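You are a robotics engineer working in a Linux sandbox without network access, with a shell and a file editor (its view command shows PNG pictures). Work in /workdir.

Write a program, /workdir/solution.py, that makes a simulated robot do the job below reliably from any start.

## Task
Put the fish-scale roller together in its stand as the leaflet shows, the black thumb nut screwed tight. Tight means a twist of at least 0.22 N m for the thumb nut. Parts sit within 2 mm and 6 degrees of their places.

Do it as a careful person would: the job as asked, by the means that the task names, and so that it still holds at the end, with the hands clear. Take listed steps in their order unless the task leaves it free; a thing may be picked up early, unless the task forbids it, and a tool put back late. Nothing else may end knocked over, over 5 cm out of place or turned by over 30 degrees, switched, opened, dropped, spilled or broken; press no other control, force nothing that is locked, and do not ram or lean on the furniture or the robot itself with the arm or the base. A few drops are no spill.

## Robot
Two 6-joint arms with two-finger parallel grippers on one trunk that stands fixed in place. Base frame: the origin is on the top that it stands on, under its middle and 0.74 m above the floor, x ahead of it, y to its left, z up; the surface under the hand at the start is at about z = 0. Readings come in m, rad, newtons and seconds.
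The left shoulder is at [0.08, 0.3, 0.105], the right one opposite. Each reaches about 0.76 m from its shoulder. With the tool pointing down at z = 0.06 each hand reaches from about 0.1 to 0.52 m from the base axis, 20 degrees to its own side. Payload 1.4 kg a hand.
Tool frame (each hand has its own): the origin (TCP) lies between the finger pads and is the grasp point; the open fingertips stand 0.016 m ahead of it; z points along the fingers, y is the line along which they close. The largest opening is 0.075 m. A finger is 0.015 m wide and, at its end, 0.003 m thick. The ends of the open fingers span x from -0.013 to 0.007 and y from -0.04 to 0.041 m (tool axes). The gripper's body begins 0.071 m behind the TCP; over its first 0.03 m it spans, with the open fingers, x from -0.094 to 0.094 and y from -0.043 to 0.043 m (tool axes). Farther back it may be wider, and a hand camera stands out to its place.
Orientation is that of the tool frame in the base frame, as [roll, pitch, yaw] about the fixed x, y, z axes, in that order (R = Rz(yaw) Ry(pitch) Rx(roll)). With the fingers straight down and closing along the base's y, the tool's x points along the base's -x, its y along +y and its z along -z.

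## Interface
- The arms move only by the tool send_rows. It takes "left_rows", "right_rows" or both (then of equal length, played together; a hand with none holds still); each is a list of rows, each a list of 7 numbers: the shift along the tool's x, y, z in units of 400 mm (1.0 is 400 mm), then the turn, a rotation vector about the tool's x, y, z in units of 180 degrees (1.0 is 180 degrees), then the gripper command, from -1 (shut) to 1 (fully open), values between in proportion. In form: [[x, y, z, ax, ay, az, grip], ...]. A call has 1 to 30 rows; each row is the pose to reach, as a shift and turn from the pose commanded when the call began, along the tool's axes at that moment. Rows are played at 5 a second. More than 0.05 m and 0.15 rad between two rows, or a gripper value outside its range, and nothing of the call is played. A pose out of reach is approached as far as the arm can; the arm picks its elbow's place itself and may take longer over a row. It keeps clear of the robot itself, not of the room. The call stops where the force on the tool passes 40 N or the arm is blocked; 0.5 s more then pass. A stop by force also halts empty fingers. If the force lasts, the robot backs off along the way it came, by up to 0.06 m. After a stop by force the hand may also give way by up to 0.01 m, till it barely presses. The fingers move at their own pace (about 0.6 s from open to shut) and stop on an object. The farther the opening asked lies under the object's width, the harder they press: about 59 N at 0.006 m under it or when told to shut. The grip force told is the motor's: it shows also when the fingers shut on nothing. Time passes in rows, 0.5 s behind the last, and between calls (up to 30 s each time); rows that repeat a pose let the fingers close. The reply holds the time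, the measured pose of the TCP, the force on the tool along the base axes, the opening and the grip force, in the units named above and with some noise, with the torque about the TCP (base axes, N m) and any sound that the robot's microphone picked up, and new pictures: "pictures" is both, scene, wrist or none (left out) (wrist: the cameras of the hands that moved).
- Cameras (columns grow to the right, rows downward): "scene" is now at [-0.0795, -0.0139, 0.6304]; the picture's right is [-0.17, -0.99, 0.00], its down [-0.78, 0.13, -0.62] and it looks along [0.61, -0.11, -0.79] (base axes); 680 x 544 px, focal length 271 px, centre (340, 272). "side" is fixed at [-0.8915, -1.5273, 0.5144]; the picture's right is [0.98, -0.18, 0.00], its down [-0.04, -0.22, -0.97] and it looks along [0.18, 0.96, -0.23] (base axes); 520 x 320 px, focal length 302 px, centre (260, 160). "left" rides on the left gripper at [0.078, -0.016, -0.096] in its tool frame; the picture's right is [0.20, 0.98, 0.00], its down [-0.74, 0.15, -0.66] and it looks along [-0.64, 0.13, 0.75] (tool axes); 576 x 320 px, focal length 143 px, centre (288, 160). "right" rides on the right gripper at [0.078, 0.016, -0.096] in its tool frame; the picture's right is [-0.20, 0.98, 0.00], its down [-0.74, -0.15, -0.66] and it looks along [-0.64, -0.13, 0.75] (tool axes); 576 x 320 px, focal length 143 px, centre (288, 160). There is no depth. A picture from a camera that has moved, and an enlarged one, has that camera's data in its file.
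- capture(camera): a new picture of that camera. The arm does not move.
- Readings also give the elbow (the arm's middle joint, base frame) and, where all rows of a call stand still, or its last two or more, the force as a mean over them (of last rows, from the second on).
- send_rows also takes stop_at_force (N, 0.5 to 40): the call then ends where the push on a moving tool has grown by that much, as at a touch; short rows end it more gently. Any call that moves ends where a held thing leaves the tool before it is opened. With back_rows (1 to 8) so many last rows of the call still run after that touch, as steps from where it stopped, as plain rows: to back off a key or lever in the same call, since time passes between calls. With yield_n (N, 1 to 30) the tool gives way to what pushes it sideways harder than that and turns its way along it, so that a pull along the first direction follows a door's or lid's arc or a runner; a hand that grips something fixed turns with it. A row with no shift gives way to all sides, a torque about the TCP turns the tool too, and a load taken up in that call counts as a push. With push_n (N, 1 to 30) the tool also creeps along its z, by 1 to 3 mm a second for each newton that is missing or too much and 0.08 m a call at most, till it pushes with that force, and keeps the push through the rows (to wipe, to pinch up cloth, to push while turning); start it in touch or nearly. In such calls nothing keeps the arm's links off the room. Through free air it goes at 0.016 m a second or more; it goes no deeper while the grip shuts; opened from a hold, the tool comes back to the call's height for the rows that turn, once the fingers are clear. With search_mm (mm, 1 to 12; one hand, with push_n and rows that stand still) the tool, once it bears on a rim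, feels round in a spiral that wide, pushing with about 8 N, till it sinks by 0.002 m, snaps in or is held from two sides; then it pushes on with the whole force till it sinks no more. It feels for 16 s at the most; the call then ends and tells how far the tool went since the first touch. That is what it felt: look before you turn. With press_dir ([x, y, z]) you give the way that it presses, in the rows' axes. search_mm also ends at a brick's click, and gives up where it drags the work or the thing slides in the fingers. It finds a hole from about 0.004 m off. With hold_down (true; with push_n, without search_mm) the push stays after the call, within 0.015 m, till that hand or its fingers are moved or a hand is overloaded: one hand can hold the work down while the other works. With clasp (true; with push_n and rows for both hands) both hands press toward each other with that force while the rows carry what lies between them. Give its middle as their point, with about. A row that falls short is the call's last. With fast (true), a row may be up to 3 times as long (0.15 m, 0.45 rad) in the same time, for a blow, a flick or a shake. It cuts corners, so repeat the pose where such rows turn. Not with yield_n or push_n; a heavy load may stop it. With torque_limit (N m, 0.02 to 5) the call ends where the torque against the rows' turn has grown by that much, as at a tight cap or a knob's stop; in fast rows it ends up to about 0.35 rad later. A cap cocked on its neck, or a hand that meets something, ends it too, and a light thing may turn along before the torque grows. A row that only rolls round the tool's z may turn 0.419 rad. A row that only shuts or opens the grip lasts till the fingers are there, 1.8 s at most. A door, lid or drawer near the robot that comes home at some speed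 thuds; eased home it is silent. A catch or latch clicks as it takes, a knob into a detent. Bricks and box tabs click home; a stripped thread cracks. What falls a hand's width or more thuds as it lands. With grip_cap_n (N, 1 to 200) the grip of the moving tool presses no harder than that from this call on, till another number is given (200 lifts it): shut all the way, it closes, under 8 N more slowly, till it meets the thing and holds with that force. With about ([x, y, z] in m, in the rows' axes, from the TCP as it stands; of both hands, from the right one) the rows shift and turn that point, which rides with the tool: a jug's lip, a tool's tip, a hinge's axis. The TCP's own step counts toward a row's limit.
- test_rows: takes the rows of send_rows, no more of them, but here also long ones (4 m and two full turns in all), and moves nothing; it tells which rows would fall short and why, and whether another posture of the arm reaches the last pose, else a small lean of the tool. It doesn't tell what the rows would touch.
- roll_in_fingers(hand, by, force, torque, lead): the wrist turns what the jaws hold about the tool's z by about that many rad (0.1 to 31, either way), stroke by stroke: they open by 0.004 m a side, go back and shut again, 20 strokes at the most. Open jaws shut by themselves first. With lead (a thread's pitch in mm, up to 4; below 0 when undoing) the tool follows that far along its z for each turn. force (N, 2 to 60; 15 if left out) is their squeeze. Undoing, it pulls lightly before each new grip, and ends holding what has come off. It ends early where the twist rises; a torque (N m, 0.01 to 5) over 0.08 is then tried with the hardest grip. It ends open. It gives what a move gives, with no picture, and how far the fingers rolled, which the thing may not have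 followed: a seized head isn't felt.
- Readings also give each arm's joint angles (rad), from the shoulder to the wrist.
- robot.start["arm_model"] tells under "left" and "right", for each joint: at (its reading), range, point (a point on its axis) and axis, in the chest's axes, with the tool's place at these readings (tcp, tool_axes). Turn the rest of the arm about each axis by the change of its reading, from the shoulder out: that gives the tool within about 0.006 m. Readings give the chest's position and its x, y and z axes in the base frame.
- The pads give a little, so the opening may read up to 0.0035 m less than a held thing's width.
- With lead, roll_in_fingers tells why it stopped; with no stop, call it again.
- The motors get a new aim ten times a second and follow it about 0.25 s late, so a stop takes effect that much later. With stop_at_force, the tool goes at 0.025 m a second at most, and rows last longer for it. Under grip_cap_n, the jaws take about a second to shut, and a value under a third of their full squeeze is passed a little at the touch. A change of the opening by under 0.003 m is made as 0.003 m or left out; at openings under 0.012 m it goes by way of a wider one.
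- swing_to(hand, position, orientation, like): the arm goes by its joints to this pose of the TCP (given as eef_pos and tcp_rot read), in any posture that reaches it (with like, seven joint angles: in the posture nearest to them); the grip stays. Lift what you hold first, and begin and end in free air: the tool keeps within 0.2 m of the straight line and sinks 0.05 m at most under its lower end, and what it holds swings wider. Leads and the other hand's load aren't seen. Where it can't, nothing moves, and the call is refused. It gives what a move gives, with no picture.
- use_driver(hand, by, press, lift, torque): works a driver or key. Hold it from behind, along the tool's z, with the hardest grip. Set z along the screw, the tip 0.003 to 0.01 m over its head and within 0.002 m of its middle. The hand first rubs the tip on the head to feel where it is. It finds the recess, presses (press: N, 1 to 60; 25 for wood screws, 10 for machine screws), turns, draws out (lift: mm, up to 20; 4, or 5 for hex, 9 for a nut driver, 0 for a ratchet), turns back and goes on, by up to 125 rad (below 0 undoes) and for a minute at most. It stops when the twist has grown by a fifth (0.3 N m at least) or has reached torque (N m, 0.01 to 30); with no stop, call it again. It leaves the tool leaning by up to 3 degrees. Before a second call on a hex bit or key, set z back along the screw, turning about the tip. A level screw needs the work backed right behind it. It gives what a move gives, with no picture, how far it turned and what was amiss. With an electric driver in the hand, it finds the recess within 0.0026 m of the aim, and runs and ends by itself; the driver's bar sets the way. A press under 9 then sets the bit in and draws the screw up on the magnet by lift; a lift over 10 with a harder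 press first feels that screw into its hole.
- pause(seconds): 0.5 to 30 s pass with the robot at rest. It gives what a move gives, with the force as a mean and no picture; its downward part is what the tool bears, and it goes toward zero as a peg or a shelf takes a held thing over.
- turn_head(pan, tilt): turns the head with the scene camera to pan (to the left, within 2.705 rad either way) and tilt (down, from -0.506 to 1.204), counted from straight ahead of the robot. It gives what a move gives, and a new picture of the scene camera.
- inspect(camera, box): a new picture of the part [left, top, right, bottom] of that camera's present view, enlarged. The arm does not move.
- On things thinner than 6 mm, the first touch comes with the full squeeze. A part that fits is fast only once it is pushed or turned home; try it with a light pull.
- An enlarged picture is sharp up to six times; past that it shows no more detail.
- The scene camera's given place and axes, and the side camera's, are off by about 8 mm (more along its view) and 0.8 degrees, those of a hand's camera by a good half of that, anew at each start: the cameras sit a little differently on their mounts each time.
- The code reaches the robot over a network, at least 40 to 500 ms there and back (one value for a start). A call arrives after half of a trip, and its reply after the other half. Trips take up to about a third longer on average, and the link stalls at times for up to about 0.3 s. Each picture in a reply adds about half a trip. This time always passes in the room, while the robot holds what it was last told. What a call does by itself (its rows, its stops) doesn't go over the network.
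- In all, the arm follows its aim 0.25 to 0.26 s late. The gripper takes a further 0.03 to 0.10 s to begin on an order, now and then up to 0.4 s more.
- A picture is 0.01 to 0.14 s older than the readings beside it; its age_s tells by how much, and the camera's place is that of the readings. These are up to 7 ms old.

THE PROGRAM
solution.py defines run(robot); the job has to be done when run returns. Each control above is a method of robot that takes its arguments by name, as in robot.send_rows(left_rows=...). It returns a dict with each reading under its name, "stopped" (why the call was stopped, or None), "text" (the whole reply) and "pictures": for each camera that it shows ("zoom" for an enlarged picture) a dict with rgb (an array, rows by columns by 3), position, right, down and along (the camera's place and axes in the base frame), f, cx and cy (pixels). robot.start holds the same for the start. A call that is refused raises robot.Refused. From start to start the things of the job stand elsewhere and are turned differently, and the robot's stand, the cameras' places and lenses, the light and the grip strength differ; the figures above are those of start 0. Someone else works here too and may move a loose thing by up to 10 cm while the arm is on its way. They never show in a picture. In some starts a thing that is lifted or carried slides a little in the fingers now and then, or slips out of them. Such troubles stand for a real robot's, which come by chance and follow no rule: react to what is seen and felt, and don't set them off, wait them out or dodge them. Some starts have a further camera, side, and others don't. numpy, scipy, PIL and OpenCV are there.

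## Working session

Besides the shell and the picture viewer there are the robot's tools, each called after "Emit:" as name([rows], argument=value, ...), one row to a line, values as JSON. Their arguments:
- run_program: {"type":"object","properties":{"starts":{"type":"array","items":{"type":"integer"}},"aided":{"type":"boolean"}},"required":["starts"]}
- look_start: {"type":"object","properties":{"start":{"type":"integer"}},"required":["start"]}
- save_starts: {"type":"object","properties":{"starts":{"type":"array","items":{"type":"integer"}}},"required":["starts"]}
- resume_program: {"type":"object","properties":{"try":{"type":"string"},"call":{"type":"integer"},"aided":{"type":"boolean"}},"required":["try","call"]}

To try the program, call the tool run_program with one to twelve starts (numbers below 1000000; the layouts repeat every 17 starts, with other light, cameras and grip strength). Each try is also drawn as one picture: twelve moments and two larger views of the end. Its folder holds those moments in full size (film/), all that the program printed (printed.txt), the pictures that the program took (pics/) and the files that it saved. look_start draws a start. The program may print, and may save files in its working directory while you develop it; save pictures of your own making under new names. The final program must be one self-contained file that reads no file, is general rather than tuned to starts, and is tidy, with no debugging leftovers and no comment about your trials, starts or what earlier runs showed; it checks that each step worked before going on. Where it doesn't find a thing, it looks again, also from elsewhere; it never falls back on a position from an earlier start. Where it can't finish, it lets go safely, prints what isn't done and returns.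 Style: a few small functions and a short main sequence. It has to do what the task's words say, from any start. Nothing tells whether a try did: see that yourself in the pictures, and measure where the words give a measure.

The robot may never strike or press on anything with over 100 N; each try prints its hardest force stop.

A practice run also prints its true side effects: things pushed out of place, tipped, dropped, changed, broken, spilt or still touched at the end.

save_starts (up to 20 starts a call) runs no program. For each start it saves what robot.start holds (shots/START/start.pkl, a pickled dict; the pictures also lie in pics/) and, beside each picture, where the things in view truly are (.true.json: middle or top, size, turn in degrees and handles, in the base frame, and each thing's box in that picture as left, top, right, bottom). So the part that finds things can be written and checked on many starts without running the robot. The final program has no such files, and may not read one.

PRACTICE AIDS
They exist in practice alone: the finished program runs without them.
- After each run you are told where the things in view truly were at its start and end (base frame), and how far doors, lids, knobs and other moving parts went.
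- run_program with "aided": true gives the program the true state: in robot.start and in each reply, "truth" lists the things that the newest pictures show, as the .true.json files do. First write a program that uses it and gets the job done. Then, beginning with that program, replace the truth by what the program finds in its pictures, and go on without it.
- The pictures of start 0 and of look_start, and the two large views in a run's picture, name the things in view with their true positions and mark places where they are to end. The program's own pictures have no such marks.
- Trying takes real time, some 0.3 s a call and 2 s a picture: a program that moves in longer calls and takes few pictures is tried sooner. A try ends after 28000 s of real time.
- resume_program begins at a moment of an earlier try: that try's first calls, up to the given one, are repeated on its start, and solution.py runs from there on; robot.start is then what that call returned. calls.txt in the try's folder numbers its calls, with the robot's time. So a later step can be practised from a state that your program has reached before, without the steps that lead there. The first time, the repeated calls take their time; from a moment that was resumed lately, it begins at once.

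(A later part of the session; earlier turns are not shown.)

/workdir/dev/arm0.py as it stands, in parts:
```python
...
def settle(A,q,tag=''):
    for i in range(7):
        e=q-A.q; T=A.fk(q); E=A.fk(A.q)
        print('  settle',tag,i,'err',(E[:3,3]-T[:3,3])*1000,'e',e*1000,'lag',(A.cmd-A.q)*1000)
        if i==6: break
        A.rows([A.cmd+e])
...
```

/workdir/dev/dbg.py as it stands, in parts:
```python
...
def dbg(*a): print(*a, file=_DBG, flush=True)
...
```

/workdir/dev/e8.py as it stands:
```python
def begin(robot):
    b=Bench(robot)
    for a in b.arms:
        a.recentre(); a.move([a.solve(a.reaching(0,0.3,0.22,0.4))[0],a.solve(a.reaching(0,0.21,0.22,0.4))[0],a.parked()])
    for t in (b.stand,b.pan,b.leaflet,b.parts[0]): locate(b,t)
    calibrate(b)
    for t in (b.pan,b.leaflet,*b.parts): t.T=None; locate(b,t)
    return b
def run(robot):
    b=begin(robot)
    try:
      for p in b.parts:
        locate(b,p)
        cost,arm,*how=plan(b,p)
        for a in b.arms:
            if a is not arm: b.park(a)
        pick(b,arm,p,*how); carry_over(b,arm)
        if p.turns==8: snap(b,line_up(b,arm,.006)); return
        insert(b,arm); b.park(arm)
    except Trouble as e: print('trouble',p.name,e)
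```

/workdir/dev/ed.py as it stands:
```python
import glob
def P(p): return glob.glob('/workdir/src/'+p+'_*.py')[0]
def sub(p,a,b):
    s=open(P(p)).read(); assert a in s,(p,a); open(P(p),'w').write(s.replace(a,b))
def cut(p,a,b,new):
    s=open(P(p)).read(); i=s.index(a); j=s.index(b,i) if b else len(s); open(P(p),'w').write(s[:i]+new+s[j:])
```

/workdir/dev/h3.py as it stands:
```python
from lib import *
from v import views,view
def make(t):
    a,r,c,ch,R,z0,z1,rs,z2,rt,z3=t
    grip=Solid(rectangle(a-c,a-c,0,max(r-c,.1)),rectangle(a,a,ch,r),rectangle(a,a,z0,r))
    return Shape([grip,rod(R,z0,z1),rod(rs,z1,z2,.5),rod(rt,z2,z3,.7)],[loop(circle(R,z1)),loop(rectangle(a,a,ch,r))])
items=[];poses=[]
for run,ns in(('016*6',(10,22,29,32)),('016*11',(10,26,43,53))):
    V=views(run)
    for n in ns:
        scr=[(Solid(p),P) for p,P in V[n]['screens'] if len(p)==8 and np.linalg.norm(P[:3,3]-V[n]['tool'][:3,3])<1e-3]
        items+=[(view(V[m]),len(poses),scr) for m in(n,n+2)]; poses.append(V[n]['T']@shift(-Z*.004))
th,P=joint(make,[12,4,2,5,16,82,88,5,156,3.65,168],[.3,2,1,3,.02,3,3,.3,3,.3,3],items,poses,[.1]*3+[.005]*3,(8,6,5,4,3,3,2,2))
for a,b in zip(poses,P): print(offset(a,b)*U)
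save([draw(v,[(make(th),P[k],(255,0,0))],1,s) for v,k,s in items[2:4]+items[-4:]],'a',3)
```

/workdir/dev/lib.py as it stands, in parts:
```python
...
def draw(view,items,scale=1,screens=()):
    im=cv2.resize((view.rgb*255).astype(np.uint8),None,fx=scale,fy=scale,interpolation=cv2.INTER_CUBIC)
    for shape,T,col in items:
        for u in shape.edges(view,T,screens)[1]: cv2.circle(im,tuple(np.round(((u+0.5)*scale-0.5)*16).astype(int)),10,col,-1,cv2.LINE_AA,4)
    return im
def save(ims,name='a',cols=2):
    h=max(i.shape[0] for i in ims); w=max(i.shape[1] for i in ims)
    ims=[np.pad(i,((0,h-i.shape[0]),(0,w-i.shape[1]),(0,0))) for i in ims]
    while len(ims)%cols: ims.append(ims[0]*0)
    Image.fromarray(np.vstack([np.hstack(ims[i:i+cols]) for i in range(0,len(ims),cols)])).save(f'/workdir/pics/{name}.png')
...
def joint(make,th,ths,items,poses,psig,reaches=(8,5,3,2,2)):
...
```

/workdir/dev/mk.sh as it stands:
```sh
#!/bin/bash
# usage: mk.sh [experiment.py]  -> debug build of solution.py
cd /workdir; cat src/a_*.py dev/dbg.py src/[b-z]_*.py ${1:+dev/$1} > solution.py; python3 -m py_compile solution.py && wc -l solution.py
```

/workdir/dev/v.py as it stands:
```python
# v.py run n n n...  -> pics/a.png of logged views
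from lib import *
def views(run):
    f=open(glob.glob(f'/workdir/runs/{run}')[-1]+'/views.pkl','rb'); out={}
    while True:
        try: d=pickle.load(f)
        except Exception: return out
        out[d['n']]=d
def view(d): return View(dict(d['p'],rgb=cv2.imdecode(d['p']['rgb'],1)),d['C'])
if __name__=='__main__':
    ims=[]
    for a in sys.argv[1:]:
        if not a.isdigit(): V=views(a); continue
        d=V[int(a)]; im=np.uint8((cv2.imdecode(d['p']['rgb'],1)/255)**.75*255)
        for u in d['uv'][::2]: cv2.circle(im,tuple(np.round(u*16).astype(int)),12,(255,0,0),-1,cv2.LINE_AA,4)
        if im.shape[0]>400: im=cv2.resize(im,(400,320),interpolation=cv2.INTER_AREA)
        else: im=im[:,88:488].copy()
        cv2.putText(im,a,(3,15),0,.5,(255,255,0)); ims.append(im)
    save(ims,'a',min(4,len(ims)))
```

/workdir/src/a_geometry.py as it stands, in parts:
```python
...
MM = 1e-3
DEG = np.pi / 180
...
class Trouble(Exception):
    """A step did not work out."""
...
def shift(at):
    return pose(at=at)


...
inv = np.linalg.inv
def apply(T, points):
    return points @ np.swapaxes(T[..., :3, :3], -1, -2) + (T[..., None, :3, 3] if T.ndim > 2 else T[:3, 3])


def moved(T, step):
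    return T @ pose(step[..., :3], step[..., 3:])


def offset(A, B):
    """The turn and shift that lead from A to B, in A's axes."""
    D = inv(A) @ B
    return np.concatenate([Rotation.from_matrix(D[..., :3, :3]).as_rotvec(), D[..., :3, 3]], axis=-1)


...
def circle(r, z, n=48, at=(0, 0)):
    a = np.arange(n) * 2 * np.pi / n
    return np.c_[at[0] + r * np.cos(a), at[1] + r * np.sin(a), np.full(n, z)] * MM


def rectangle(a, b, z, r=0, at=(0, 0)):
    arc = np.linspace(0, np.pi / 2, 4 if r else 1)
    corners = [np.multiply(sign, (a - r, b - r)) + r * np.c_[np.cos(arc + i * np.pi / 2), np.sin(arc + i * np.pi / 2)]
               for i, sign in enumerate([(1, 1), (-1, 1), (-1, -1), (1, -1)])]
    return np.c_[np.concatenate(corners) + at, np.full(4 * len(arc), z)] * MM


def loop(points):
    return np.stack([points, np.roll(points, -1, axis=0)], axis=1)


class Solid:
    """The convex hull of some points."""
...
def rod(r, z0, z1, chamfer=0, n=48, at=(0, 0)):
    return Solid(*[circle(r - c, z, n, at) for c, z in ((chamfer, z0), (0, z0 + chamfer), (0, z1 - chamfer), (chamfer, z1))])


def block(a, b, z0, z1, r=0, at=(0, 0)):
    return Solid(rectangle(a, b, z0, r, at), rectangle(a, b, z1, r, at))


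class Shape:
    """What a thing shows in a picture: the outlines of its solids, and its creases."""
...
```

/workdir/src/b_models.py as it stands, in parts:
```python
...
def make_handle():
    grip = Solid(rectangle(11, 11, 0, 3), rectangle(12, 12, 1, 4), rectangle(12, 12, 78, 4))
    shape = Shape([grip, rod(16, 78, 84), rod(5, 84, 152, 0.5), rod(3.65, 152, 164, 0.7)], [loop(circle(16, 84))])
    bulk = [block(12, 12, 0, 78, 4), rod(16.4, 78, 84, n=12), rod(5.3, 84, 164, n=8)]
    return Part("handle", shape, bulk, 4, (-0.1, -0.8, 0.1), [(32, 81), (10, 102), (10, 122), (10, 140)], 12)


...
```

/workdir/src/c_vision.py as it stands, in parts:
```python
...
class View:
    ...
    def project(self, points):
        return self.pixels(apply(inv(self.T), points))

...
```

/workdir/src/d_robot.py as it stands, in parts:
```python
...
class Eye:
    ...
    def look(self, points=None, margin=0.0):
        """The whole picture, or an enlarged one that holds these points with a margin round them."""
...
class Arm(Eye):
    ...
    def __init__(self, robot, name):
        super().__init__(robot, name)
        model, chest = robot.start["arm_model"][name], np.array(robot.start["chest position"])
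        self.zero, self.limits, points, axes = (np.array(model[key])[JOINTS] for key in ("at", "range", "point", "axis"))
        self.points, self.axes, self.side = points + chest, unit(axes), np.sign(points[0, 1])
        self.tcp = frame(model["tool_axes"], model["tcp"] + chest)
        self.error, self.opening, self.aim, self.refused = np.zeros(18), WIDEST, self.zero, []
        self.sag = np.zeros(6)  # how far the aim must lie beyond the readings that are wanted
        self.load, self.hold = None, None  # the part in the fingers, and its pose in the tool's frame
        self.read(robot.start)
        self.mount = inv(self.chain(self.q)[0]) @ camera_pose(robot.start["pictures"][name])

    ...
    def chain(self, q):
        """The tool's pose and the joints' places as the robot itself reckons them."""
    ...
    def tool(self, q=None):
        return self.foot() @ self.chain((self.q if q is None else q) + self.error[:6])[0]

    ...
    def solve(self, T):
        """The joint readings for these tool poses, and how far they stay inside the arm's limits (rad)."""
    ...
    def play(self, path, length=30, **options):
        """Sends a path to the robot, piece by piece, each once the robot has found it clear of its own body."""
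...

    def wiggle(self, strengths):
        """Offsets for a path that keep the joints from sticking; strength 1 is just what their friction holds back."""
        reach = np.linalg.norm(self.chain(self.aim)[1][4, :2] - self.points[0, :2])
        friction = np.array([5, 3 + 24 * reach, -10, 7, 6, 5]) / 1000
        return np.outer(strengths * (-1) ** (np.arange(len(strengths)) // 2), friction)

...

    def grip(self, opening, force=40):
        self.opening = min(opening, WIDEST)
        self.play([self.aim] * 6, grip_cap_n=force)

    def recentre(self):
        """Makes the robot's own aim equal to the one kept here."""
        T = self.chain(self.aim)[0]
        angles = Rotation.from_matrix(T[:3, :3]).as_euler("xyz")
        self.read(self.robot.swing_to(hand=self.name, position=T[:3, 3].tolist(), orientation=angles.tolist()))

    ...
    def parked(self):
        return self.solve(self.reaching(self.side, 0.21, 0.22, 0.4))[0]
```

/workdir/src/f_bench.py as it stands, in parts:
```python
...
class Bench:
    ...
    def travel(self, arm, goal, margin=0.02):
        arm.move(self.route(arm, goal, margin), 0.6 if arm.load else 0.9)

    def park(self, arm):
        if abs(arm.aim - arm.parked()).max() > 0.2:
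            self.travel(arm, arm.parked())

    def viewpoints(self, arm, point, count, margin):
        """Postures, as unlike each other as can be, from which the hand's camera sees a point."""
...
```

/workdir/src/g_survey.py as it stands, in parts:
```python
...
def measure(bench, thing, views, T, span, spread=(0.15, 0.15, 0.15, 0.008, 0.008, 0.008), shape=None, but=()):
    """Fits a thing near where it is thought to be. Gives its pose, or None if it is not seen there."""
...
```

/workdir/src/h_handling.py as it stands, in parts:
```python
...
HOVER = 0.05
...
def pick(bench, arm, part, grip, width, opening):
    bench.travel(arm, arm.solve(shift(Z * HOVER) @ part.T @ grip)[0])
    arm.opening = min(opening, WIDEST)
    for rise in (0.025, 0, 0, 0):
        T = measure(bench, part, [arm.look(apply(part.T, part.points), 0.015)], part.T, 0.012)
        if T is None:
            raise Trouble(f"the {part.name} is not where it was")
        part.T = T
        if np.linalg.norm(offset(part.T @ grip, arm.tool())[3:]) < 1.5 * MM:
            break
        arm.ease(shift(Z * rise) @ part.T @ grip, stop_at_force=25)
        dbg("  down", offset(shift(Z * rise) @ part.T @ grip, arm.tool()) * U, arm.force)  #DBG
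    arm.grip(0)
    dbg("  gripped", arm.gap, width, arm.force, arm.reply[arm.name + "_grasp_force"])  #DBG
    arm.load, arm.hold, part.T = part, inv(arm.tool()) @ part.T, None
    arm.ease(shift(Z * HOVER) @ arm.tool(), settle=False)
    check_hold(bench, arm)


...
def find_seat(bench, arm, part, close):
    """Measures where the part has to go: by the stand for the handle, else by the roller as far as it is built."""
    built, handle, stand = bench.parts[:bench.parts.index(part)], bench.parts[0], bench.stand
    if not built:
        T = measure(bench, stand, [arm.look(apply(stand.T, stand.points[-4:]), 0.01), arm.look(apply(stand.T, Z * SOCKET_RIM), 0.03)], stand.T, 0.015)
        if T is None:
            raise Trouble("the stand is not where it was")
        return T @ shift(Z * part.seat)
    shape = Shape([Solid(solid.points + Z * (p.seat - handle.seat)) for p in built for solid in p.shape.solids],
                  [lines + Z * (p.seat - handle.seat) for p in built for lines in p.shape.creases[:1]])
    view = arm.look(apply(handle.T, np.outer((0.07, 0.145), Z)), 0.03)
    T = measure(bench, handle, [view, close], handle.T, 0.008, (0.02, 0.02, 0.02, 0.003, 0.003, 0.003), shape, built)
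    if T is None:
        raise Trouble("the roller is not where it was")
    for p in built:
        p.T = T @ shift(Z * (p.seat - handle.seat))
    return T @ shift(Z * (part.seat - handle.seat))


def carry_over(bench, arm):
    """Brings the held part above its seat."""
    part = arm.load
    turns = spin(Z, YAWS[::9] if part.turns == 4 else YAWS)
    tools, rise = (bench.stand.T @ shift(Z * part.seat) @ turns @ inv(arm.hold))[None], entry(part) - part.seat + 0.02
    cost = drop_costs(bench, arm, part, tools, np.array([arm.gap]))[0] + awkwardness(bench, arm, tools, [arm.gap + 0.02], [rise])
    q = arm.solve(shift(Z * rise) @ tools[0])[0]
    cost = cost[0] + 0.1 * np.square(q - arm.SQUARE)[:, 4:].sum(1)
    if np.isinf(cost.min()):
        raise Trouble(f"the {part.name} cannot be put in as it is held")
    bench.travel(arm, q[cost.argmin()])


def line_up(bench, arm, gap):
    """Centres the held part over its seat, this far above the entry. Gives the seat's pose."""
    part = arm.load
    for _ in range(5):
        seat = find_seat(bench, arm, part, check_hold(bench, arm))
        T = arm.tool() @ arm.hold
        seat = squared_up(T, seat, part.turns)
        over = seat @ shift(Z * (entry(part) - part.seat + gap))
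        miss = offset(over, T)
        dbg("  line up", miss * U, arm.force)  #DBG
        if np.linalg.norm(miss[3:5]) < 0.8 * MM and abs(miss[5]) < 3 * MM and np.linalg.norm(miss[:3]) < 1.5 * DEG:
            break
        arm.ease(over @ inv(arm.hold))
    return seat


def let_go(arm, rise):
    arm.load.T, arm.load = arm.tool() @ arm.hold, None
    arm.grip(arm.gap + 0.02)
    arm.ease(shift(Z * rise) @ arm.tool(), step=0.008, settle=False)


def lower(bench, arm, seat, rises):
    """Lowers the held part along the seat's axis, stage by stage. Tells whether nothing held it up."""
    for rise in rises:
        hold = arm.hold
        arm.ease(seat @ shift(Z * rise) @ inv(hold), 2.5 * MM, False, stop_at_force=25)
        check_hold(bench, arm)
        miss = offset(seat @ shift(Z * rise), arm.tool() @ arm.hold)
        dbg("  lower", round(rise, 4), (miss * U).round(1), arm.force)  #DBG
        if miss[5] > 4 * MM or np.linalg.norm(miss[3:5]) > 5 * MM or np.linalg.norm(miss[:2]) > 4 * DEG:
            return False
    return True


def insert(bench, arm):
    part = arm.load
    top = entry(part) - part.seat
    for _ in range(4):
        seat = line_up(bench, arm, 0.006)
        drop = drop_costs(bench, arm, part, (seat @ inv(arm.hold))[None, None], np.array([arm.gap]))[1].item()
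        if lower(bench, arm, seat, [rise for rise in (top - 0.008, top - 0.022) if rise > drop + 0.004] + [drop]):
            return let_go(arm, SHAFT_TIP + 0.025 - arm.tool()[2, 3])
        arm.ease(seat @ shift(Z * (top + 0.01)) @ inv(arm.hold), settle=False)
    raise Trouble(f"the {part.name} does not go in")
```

View /workdir/pics/a.png

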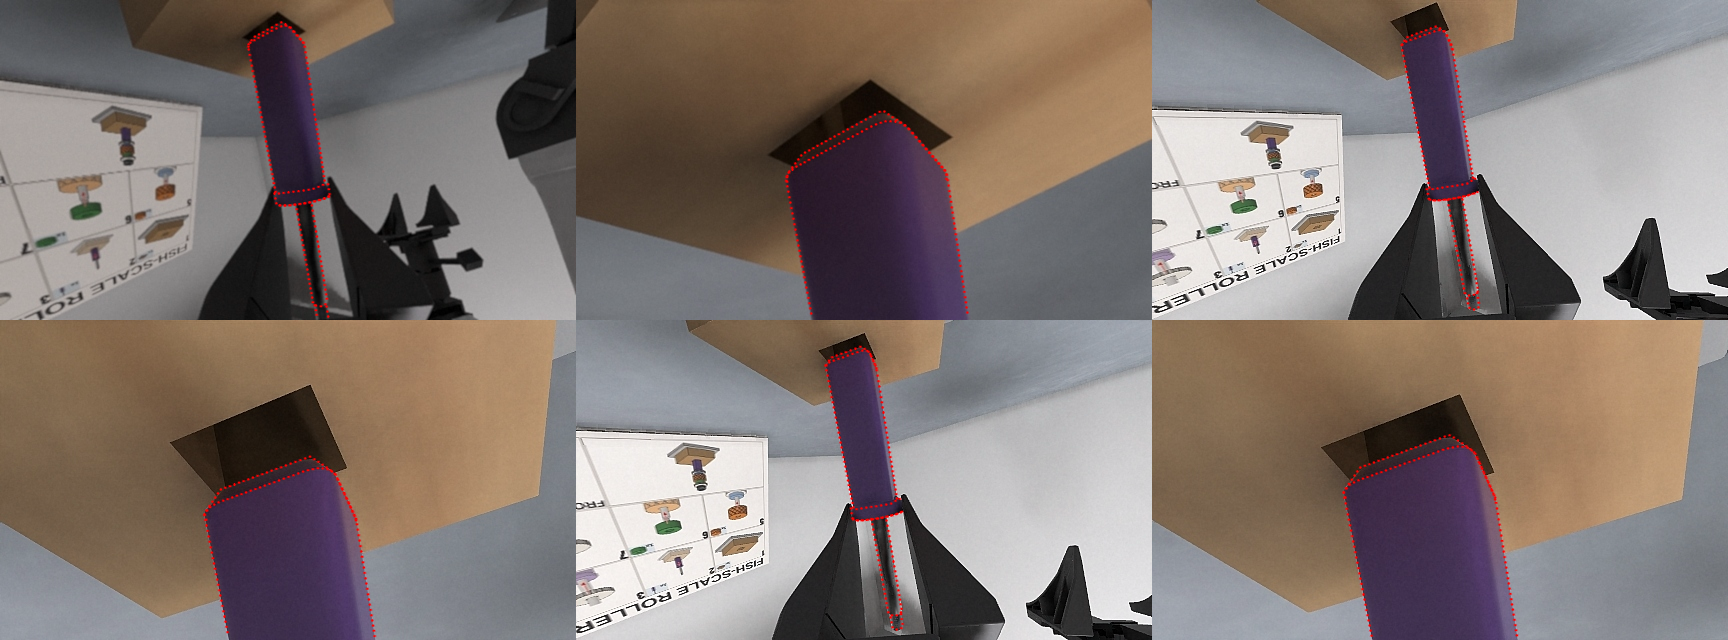

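```bash
cd /workdir/dev; sed -i 's/\[12,4,2,5,16,82,88,5,156,3.65,168\],\[.3,2,1,3,.02,3,3,.3,3,.3,3\]/[12,4,3,3,16,78,84,5,152,3.65,164],[.3,2,1,3,.3,1,1,.3,1,.3,.02]/; s/shift(-Z\*.004)/shift(-Z*.002)/' h3.py; python3 h3.py
```

```text
th [11.93, 4.07, 3.44, 3.64, 15.93, 77.51, 85.43, 4.53, 152.31, 3.61, 164.0] 
sd [0.05, 0.12, 0.18, 0.11, 0.14, 0.31, 0.28, 0.05, 0.41, 0.16, 0.02] 
inliers by group {0: 0.89, 1: 0.82, 2: 0.69, 3: 0.45, 4: 0.5, 5: 0.77}
[-0.8  -1.77 -0.35 -1.49  0.66  0.3 ]
[-0.91 -2.12 -0.92 -1.32  0.68  0.24]
[-0.82 -1.85 -1.33 -1.33  0.69  0.23]
[-1.01 -2.22 -1.39 -1.2   0.6   0.25]
[ 0.37 -0.2  -0.71 -0.45 -2.    0.11]
[ 0.17 -0.29 -0.41 -0.32 -1.88  0.13]
[ 0.   -0.29 -0.62 -0.37 -2.09  0.15]
[-0.1  -0.28 -0.58 -0.36 -2.17  0.2 ]
```

```bash
cd /workdir/dev; grep measure ../runs/014_start6/dbg.txt | awk '{printf "%s %s %s; ", $2,$3,$(NF-1)}'; cat > h4.py <<'E'
from lib import *
from v import views,view
ims=[]
for run,ns in(('016*6',(7,22)),('016*11',(7,53))):
    V=views(run)
    for n in ns:
      for z in (.082,.155):
        v=view(V[n]); c=v.project(apply(V[n]['T'],Z*z)); im=cv2.getRectSubPix(v.rgb,(80,70),tuple(c)); ims.append(np.uint8(cv2.resize(im,None,fx=5,fy=5,interpolation=cv2.INTER_CUBIC).clip(0,1)**.6*255))
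save(ims,'a',4)
E
python3 h4.py
```

```text
stand scene #1; pan scene #2; leaflet scene #3; pan scene #4; leaflet scene #5; handle scene #6; handle right #7; handle right #8; handle right #9; handle right #10; handle right #11; stand right #12; handle right #13; stand right #14; handle right #15; handle right #16; lower stitch #17; lower stitch #18; lower stitch #19; lower stitch #20; lower stitch #21; lower stitch #22; handle right #23; lower stitch #24; handle right #25; lower stitch #26; handle right #27; lower stitch #28; handle right #29; lower stitch #30; handle right #31; lower stitch #32; lower stitch #33; narrow spacer #34; narrow spacer #35; narrow spacer #36; narrow spacer #37; narrow spacer #38; narrow spacer #39; handle left #40; narrow spacer #41; handle left #42; narrow spacer #43; narrow spacer #44; scale drum #45; scale drum #46; scale drum #47; scale drum #48; scale drum #49; scale drum #50; handle left #51; scale drum #52; handle left #53; scale drum #54; handle left #55; scale drum #56; handle left #57; scale drum #58; handle left #59; scale drum #60; scale drum #61; 
```

View /workdir/pics/a.png

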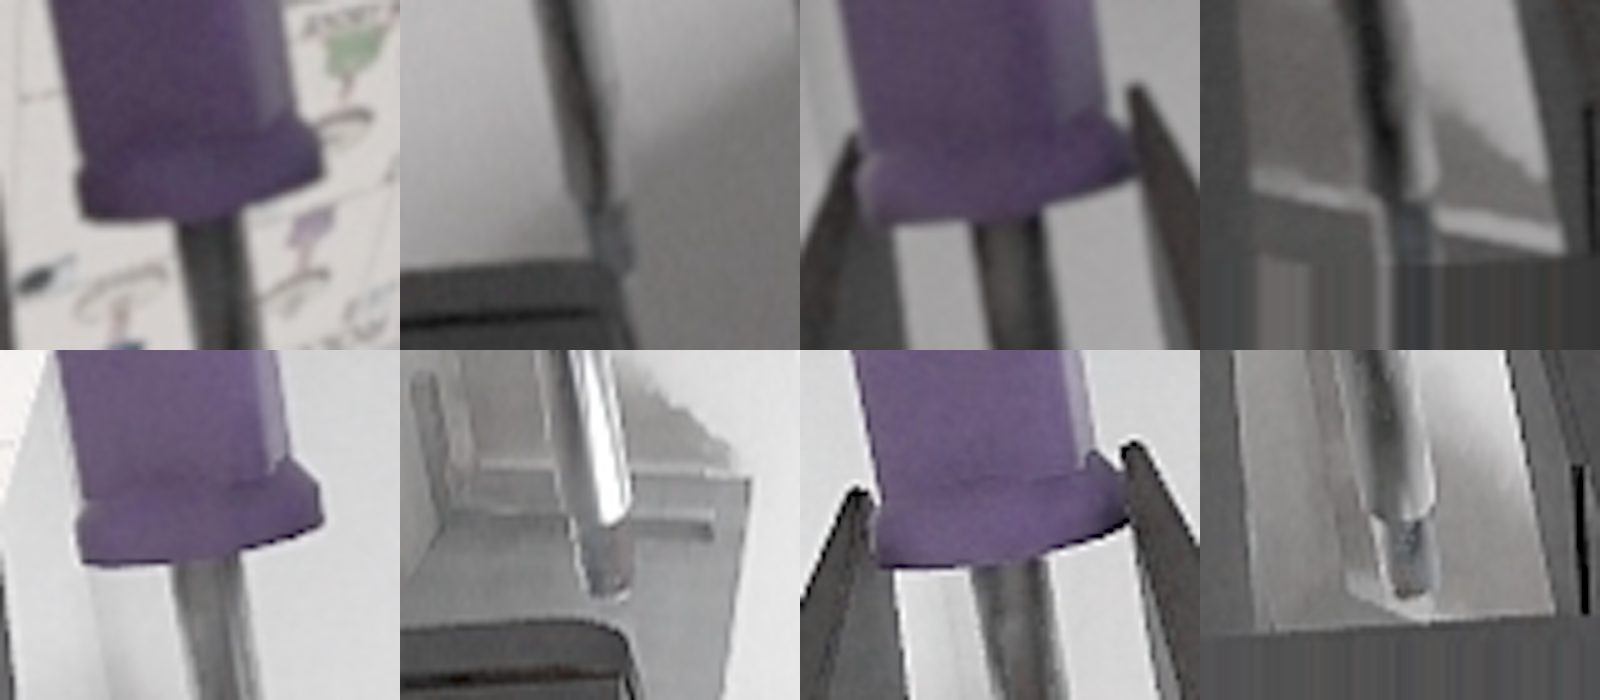

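```bash
cd /workdir/dev; cat > h3.py <<'E'
from lib import *
from v import views,view
def make(t):
    a,r,c,ch,R,R0,z0,zm,z1,rs,z2,rt,z3=t
    grip=Solid(rectangle(a-c,a-c,0,max(r-c,1)),rectangle(a,a,ch,r),rectangle(a,a,z0,r))
    return Shape([grip,Solid(circle(R0,z0),circle(R,zm),circle(R,z1-.5),circle(R-.5,z1)),rod(rs,z1,z2,.8),rod(rt,z2,z3,.7)],[loop(circle(R-.5,z1)),loop(rectangle(a,a,ch,r))])
items=[];poses=[]
for run,ns in(('016*6',((10,12),(22,24),(29,31),(7,),(8,))),('016*11',((10,12),(26,28),(53,55),(7,),(8,),(6,))),('014*6',((7,),(8,),(10,),(11,),(23,),(25,),(29,)))):
    V=views(run)
    for g in ns:
        n=g[0]
        if V[n]['name']!='handle': continue
        scr=[(Solid(p),P) for p,P in V[n]['screens'] if np.linalg.norm(P[:3,3]-V[n]['tool'][:3,3])<.03 or len(g)==1]
        items+=[(view(V[m]),len(poses),scr) for m in g]; poses.append(V[n]['T']@shift(-Z*.002*(len(g)-1)))
th,P=joint(make,[12,4,3,3,16,13,76,79,84,5,152,3.65,164],[.02,2,1,3,.3,2,2,2,2,.3,3,.3,3],items,poses,[.1]*3+[.005]*3,(8,6,5,4,3,3,2,2))
save([draw(v,[(make(th),P[k],(255,0,0))],1,s)[:,88:488] for v,k,s in items[-10:]+items[6:8]],'a',4)
E
python3 h3.py
```

```text
th [11.99, 4.08, 3.55, 3.68, 15.95, 13.73, 77.7, 81.29, 86.13, 4.81, 153.83, 3.47, 165.63] 
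sd [0.02, 0.11, 0.1, 0.07, 0.1, 0.2, 0.27, 0.37, 0.25, 0.04, 0.53, 0.09, 0.64] 
inliers by group {0: 0.89, 1: 0.79, 2: 0.73, 3: 0.52, 4: 0.61, 5: 0.72}
```

View /workdir/pics/a.png

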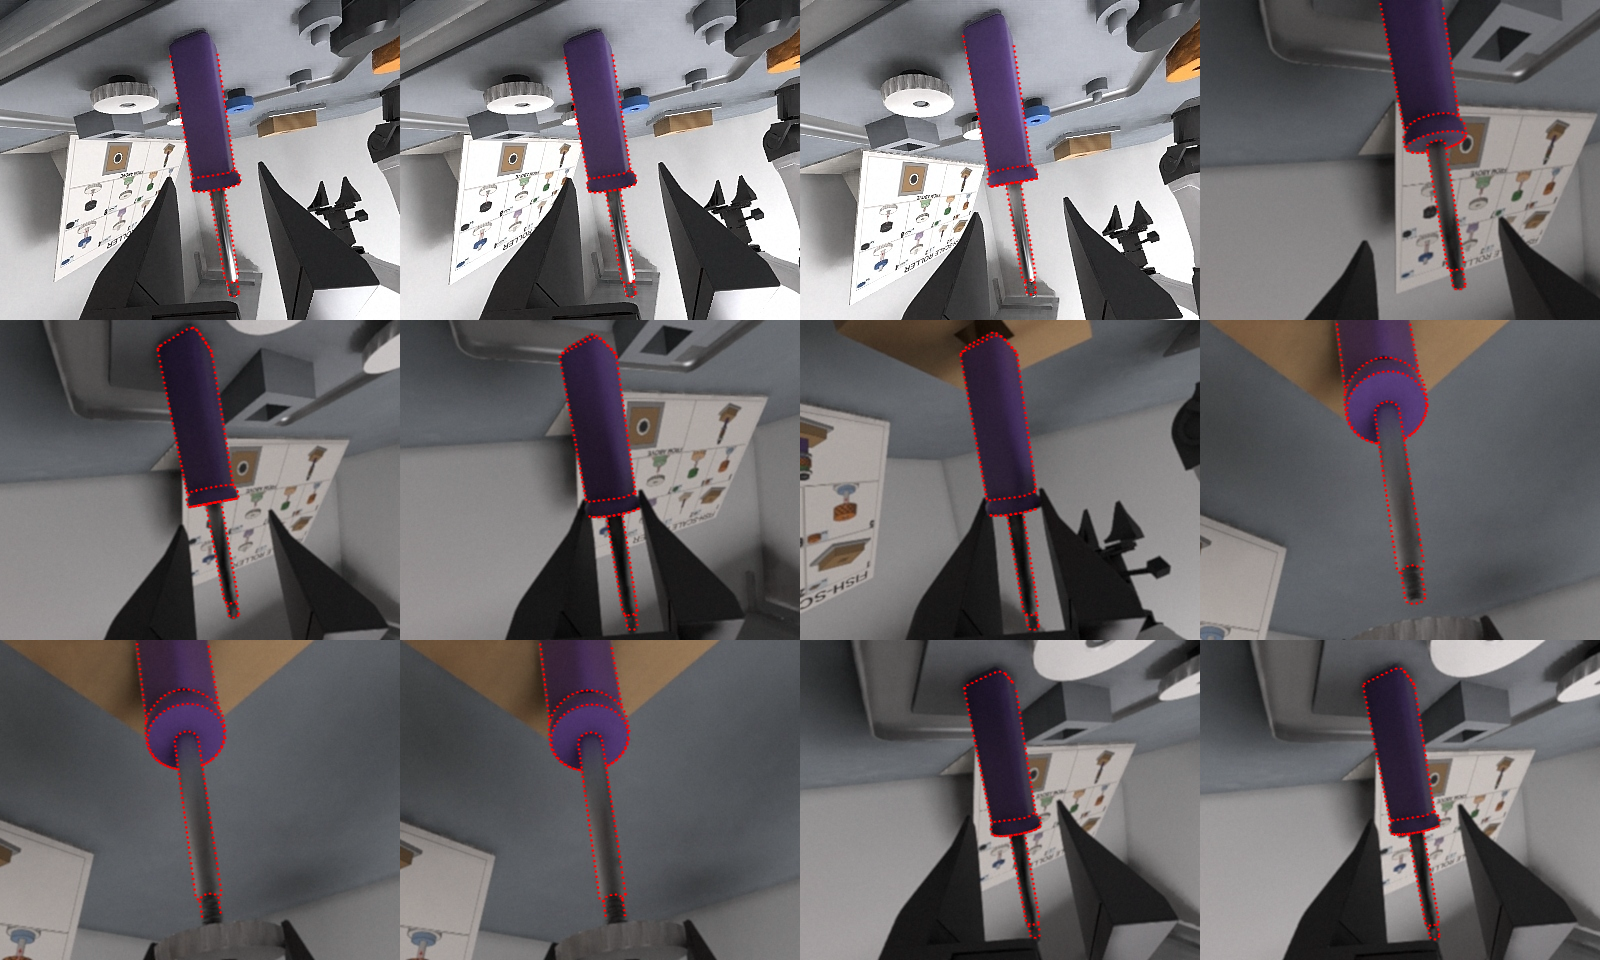

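```bash
cd /workdir/dev; python3 - <<'E'
from ed import *
cut('b','    grip = Solid(rectangle(11, 11','    bulk = [block(12, 12','''    grip = Solid(rectangle(8.5, 8.5, -2, 1), rectangle(12, 12, 1.6, 4), rectangle(12, 12, 75.6, 4))
    collar = Solid(circle(13.7, 75.6), circle(16, 79.2), circle(16, 83.5), circle(15.5, 84))
    shape = Shape([grip, collar, rod(4.9, 84, 152, 0.8), rod(3.6, 152, 164, 0.7)], [loop(circle(15.5, 84)), loop(rectangle(12, 12, 1.6, 4))])
''')
cut('d','    def wiggle(','    def grip(','''    def tremble(self, strengths):
        """Offsets for a path that keep the joints from sticking; strength 1 is just what their friction holds back."""
        reach = np.linalg.norm(self.chain(self.aim)[1][4, :2] - self.points[0, :2])
        friction = np.array([9, 9 + 18 * reach, -17, 14, 11, 10]) / 1000
        return np.outer(strengths * (-1) ** np.arange(len(strengths)), friction)

    def ease(self, T, step=5 * MM, free=False):
        """Takes the tool straight to T, where a fading tremble lets it settle. In free air, the sag is noted."""
        here = self.tool(self.aim - self.sag)
        way = offset(here, T)
        count = int(max(np.linalg.norm(way[3:]), 0.1 * np.linalg.norm(way[:3])) / step) + 1
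        strengths = np.r_[[1.3] * count, np.linspace(1.8, 0.6, 14), 0]
        path, room = self.solve(moved(here, np.outer(np.minimum(np.arange(1, len(strengths) + 1) / count, 1), way)))
        if room[-1] < 0:
            raise Trouble("that is out of reach")
        self.play(path + self.sag + self.tremble(strengths))
        dbg("   ease", ((self.aim - self.q) * 1000).round(), ((self.tool() - T)[:3, 3] * 1000).round(1), self.force)  #DBG
        if free:
            self.sag += 0.3 * np.clip(self.aim - self.q - self.sag, -0.008, 0.008)

''')
sub('d','self.sag = np.zeros(6)  #','self.sag = np.array([0, -1, -3, 1, 0, 0]) / 1000  #')
sub('h','arm.ease(shift(Z * rise) @ part.T @ grip, stop_at_force=25)','arm.ease(shift(Z * rise) @ part.T @ grip, free=rise > 0)')
sub('h','''        dbg("  down", offset(shift(Z * rise) @ part.T @ grip, arm.tool()) * U, arm.force)  #DBG\n''','')
sub('h','arm.ease(shift(Z * HOVER) @ arm.tool(), settle=False)','arm.ease(shift(Z * HOVER) @ arm.tool())')
sub('h','''            raise Trouble("the stand is not where it was")
''','''            raise Trouble("the stand is not where it was")
        stand.T = T
''')
sub('h','< 0.8 * MM and abs(miss[5]) < 3 * MM and np.linalg.norm(miss[:3]) < 1.5 * DEG','< 1.5 * MM and abs(miss[5]) < 3 * MM and np.linalg.norm(miss[:3]) < 2 * DEG')
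sub('h','arm.ease(over @ inv(arm.hold))','arm.ease(over @ inv(arm.hold), free=True)')
sub('h','step=0.008, settle=False)','step=0.008)')
cut('h','        hold = arm.hold\n','        dbg("  lower"','''        arm.ease(seat @ shift(Z * rise) @ inv(arm.hold), 2.5 * MM)
        T = arm.tool() @ arm.hold
        T = measure(bench, arm.load, [arm.look(apply(T, arm.load.points), 0.008)], T, 0.006, (0.1, 0.1, 0.002, 0.004, 0.004, 0.004))
        if T is None:
            return False
        miss = offset(seat @ shift(Z * rise), T)
''')
sub('h','line_up(bench, arm, 0.006)','line_up(bench, arm, 0.008)')
sub('h','(top - 0.008, top - 0.022)','(top - 0.009, top - 0.022)')
sub('h','@ inv(arm.hold), settle=False)','@ inv(arm.hold))')
sub('f','''            self.travel(arm, arm.parked())
''','''            self.travel(arm, arm.parked())
            arm.recentre()
''')
E
sed -i 's/line_up(b,arm,.006)/line_up(b,arm,.008)/' e8.py; ./mk.sh e8.py
```

```text
1027 solution.py
```

Emit:
run_program(starts=[6,11], aided=true)

```text
start 6: the program ran to its end; ended at 340 s after 230 calls; force stops 0; side effects: none; picture: runs/020_start6/film.png
truly, at the start (base frame, m): roller stand middle [0.263, 0.157, 0.023], turned 11.0 degrees; roller handle middle [0.392, -0.167, 0.09], turned 62.0 degrees; stitch disc middle [0.332, -0.166, 0.022], turned -83.0 degrees; narrow spacer middle [0.254, -0.071, 0.023], turned -83.0 degrees; scale drum middle [0.139, -0.184, 0.022], turned 73.0 degrees; wide spacer middle [0.127, -0.093, 0.015], turned -122.0 degrees; stitch disc middle [0.318, -0.062, 0.022], turned -83.0 degrees; thumb nut middle [0.22, -0.22, 0.018], turned 64.0 degrees; roller pan middle [0.306, -0.124, 0.016], turned -83.0 degrees; leaflet middle [0.601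, 0.12, 0.133], turned -84.0 degrees; sprinkles jar middle [0.295, -0.635, 0.035], turned -91.0 degrees
truly, at the end (base frame, m): roller stand middle [0.263, 0.157, 0.023], turned 11.0 degrees; roller handle middle [0.263, 0.156, 0.094], turned 102.0 degrees; stitch disc middle [0.263, 0.156, 0.101], turned -87.0 degrees; narrow spacer middle [0.254, -0.071, 0.023], turned -82.0 degrees; scale drum middle [0.139, -0.184, 0.022], turned 72.0 degrees; wide spacer middle [0.127, -0.093, 0.015], turned -122.0 degrees; stitch disc middle [0.319, -0.062, 0.022], turned -82.0 degrees; thumb nut middle [0.221, -0.22, 0.018], turned 64.0 degrees; roller pan middle [0.307, -0.124, 0.016], turned -82.0 degrees; sprinkles jar middle [0.295, -0.635, 0.035], turned -91.0 degrees; leaflet middle [0.601, 0.12, 0.133], turned -84.0 degrees
trouble narrow spacer the narrow spacer is not where it was

start 11: the program ran to its end; ended at 456 s after 319 calls; force stops 0; side effects: none; picture: runs/020_start11/film.png
truly, at the start (base frame, m): roller stand middle [0.282, 0.282, 0.023], turned -125.0 degrees; roller handle middle [0.269, -0.155, 0.09], turned -101.0 degrees; stitch disc middle [0.333, -0.154, 0.022], turned -99.0 degrees; narrow spacer middle [0.285, -0.04, 0.023], turned -99.0 degrees; scale drum middle [0.143, -0.033, 0.013], turned 68.0 degrees; wide spacer middle [0.141, -0.202, 0.017], turned 143.0 degrees; stitch disc middle [0.349, -0.05, 0.022], turned -99.0 degrees; thumb nut middle [0.182, -0.116, 0.018], turned -3.0 degrees; roller pan middle [0.32, -0.106, 0.016], turned -99.0 degrees; leaflet middle [0.664, 0.11, 0.133], turned -98.0 degrees; sprinkles jar middle [0.155, -0.566, 0.035], turned -104.0 degrees
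truly, at the end (base frame, m): roller stand middle [0.282, 0.282, 0.023], turned -125.0 degrees; roller handle middle [0.282, 0.282, 0.094], turned -124.0 degrees; stitch disc middle [0.333, -0.153, 0.022], turned -99.0 degrees; scale drum middle [0.282, 0.282, 0.128], turned -114.0 degrees; wide spacer middle [0.141, -0.202, 0.017], turned 144.0 degrees; stitch disc middle [0.282, 0.282, 0.101], turned 48.0 degrees; thumb nut middle [0.182, -0.116, 0.018], turned -3.0 degrees; sprinkles jar middle [0.155, -0.566, 0.035], turned -104.0 degrees
trouble wide spacer no clear way
```

```bash
cd /workdir; grep -v -e '^sight' -e '^search' runs/020_start6/dbg.txt | cut -c1-130 | tail -42; echo; grep -v -e '^sight' -e '^search' -e measure -e ease runs/020_start11/dbg.txt | cut -c1-120| tail -42
```

```text
  measure handle right 0.81 0.71 [ 0.6  1.7  0.  -2.1  0.7  0.1] #27 t174
  lower 0.0015 [ 0.1  1.2 -0.   0.  -1.2  3.2] [-1.6 -1.7 -1.1]
   ease [ 2.  1. -2. -3. -1.  0.] [0.9 0.8 5.6] [-0.1  1.1  0. ]
  measure lower stitch disc scene 0.97 0.93 [-0.5 -0.5  0.   2.2 -1.2 -3.2] #28 t182
plan lower stitch disc left 1.15 pick 0.45/0.23 band 0 lean 40 open 0.072
plan lower stitch disc right 0.96 pick 0.31/0.10 band 0 lean 40 open 0.072
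  measure lower stitch disc right 0.90 1.00 [ 0.  -0.  -2.7 -3.9  3.3  0.8] #29 t186
   ease [-1.  0. -3.  2. -1. -2.] [3.6 1.7 3.3] [-2.9  0.1 -0.7]
  measure lower stitch disc right 0.93 1.00 [-0.  -0.1  1.6  0.5 -0.6  0.3] #30 t188
   ease [-0.  1. -4. -1.  1.  2.] [2.1 1.1 2.1] [-1.5 -0.2 -0.4]
  measure lower stitch disc right 0.93 1.00 [ 0.1  0.2  1.1 -0.4 -0.9 -0.5] #31 t191
   ease [-0. -1.  1. -9. -1.  4.] [1.9 0.7 2.3] [-0.4  0.7 -0.3]
  measure lower stitch disc right 0.92 1.00 [0.1 0.  3.5 0.2 0.4 0. ] #32 t193
   ease [-2. -1. -0.  1. -1. -2.] [3.6 1.7 2.4] [-1.8  0.2 -1.2]
  gripped 0.0456 0.0479 [ 1.5 -0.3  0.1] 39.8
   ease [-1. -0. -3. -0. -0. -2.] [2.2 1.2 2.1] [ 0.6 -0.4 -0.4]
  measure lower stitch disc right 0.88 0.97 [-0.1 -0.1  2.7  2.5  0.4  0.5] #33 t205
  measure lower stitch disc right 0.82 1.00 [-0.1 -0.   1.  -0.  -0.6  0.1] #34 t210
  measure handle right 0.81 1.00 [-0.4 -1.   0.  -1.6  2.6 -2.8] #35 t210 #36 t210
  line up [-1.67  0.58  0.    3.54  2.11 11.03] [ -3.7 -10.3  -6.8]
   ease [ 0. -0. -7.  5.  0.  1.] [0.7 2.  2.5] [1.9 2.2 0.4]
  measure lower stitch disc right 0.83 1.00 [-0.1 -0.1 -0.9 -0.   0.   0. ] #37 t214
  measure handle right 0.72 0.99 [-0.6 -1.1  0.5  3.7 -3.4 -0.1] #38 t215 #39 t215
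  line up [-0.46  0.02 -0.   -0.76  1.7   2.62] [1.9 2.2 0.4]
   ease [-0. -1. -7.  1. -3.  0.] [0.8 1.  1.3] [-0.7  1.7  1.1]
  measure lower stitch disc right 0.84 1.00 [-0.  -0.   0.1  0.  -0.  -0. ] #40 t218
  measure handle right 0.76 0.98 [ 0.1  0.1  0.3 -0.6 -0.  -0. ] #41 t219 #42 t219
  line up [ 0.5  -0.39 -0.    0.47  1.28  1.25] [-0.7  1.7  1.1]
   ease [-1. -0. -3. -3. -2.  1.] [0.1 0.5 2.2] [-2.9 -5.5 -5.5]
  measure lower stitch disc right 0.81 0.89 [ 0.  0.  0.  0.  0. -0.] #43 t224
  lower 0.071 [ 0.3 -0.2  0.1  0.2  0.7  2.1] [-2.9 -5.5 -5.5]
   ease [ 0. -0. -3.  0.  0. -1.] [0.3 1.2 2.4] [-1.5 -2.7 -3.4]
  measure lower stitch disc right 0.79 0.77 [ 0.1  0.1  0.   0.   0.  -0. ] #44 t228
  lower 0.058 [ 0.6 -0.1  0.1  0.4  1.4  2.4] [-1.5 -2.7 -3.4]
   ease [-2.  1. -5. -1. -4.  1.] [-0.1  0.8  2.3] [-2.2 -3.6 -2.4]
  measure lower stitch disc right 0.73 0.78 [ 0.  -0.   0.  -0.1 -0.2  0. ] #45 t237
  lower 0.0015 [ 0.4 -0.3  0.1 -0.   0.8  2.3] [-2.2 -3.6 -2.4]
   ease [-1. -2. -5.  7. -1. -3.] [0.2 2.4 2. ] [ 0.  -1.8 -0.8]
  measure narrow spacer scene 0.70 0.99 [-1.5 -3.9 -0.9  0.9 -1.4 -1.1] #46 t245
plan narrow spacer left 1.21 pick 0.14/0.06 band 0 lean 30 open 0.058
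plan narrow spacer right 1.24 pick 0.24/0.06 band 0 lean 40 open 0.058
  measure narrow spacer left 0.54 1.00 [ 0.2 -3.  -1.4 -1.1 -1.   1.1] #47 t252

[  3.01  -5.92  -7.12  39.18  10.95 -16.87  -1.22  -6.79  -0.02   4.28  -2.33  -6.56  -0.65  -3.56  -1.25  -1.36   6.2  
[  1.44   3.57   5.38  35.66  11.16 -44.95 -12.05  -4.45   0.01   1.29  -2.52  -4.01   0.42  -0.27  -1.74  -0.36  -0.26 
plan handle left 0.62 pick 0.29/0.02 band 0 lean 60 open 0.056
plan handle right 0.56 pick 0.11/0.03 band 0 lean 70 open 0.056
  gripped 0.0308 0.032 [-0.4  1.6  0.2] 35.8
  line up [-2.11 -0.95  0.46  9.55 -4.63  3.72] [-2.1 -7.7 -2.5]
  line up [-0.65 -0.26  0.14 -0.4  -2.69 -6.49] [ 0.7  0.8 -1.4]
  line up [-1.3  -0.39  0.32 -0.2  -4.03 -6.66] [-0.9 -2.1 -2. ]
  line up [-1.12 -0.24  0.06  1.38 -2.88 -5.15] [ 0.6  0.  -0.1]
  line up [-0.99 -0.42  0.13  1.16 -3.17 -6.19] [ 0.1 -1.1 -2.1]
  lower 0.024 [ 1.1 -0.2 -0.2  0.2  1.2  7.4] [ 0.  -0.9  0.6]
  line up [-1.06 -0.26 -0.04  1.77 -1.15 -5.03] [ 1.   2.6 -0.6]
  line up [-0.07 -0.16  0.08  0.48 -0.24 -0.79] [-0.3 -2.  -1.7]
  lower 0.024 [ 0.1  0.2 -0.1  0.4  0.2  1.8] [-0.4 -2.7 -1.8]
  lower 0.011 [-0.4 -0.1  0.1 -0.  -0.9 -2.9] [-1.  -3.1 -2.5]
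  lower 0.0015 [-0.1  0.2  0.1 -0.3  0.2  1.3] [-0.2 -1.7 -2. ]
plan lower stitch disc left 0.98 pick 0.31/0.12 band 0 lean 40 open 0.072
plan lower stitch disc right inf pick inf/0.10 band 0 lean -130 open 0.072
  gripped 0.0463 0.0479 [-1.7  1.6 -0.7] 35.6
  line up [-0.75  2.51 -0.   -1.29 -5.32 13.01] [ 2.3 -0.8  2.9]
  line up [-0.27  0.47 -0.   -0.67 -0.01  0.34] [ 1.8 -0.7  0.9]
  lower 0.071 [-0.1  0.1  0.1 -0.3 -0.5 -0.8] [ 0.2  1.  -1.2]
  lower 0.058 [ 0.1  0.3  0.1 -0.  -0.1 -1.2] [-0.3 -0.3 -1.2]
  lower 0.0015 [-0.4 -0.3 -0.1 -1.7 -1.4  0.3] [ 0.2 -0.6 -0.1]
plan narrow spacer left 1.00 pick 0.12/0.05 band 0 lean 40 open 0.058
plan narrow spacer right inf pick inf/0.04 band 0 lean -130 open 0.058
  gripped 0.0323 0.034 [-0.1  0.3  0.9] 36.1
  line up [ 1.25 -1.88 -0.    1.5   8.01  8.3 ] [ 0.5  0.3 -2.4]
  line up [-0.53  0.22  0.    0.79 -0.51 -1.53] [-0.6  1.2 -0.9]
  lower 0.063 [-0.1  0.3  0.1 -0.2 -0.5  1.2] [-0.3  0.1  0.1]
  lower 0.05 [-0.1  0.2  0.1  0.5 -0.4  0.8] [ 0.3 -0.9  1. ]
  lower 0.009 [-0.4  0.4 -0.1 -0.8  0.7  0.2] [ 0.2  0.1 -1.2]
plan scale drum left 1.22 pick 0.32/0.12 band 2 lean 20 open 0.069
plan scale drum right inf pick inf/0.08 band 0 lean -130 open 0.069
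  gripped 0.044 0.045 [0.1 1.9 0.6] 35.9
  line up [ 0.09 -0.58 -0.    2.05  6.47 10.09] [ 1.7 -0.2  0.3]
  line up [ 0.01 -0.16 -0.    0.41 -1.14 -0.31] [-0.6  0.6 -1. ]
  lower 0.053 [ 0.1 -0.3 -0.2  0.7 -0.3 -0.4] [-0.6  0.1 -0.4]
  lower 0.04 [ 0.  -0.   0.3  0.3  0.3  0.6] [ 1.4 -0.5 -0.5]
  lower 0.0015 [-0.1 -0.2 -0.   0.3  0.  -0.9] [ 0.  -0.2 -2.4]
plan wide spacer left inf pick inf/inf band 0 lean -130 open 0.058
plan wide spacer right inf pick inf/inf band 0 lean -130 open 0.058
```

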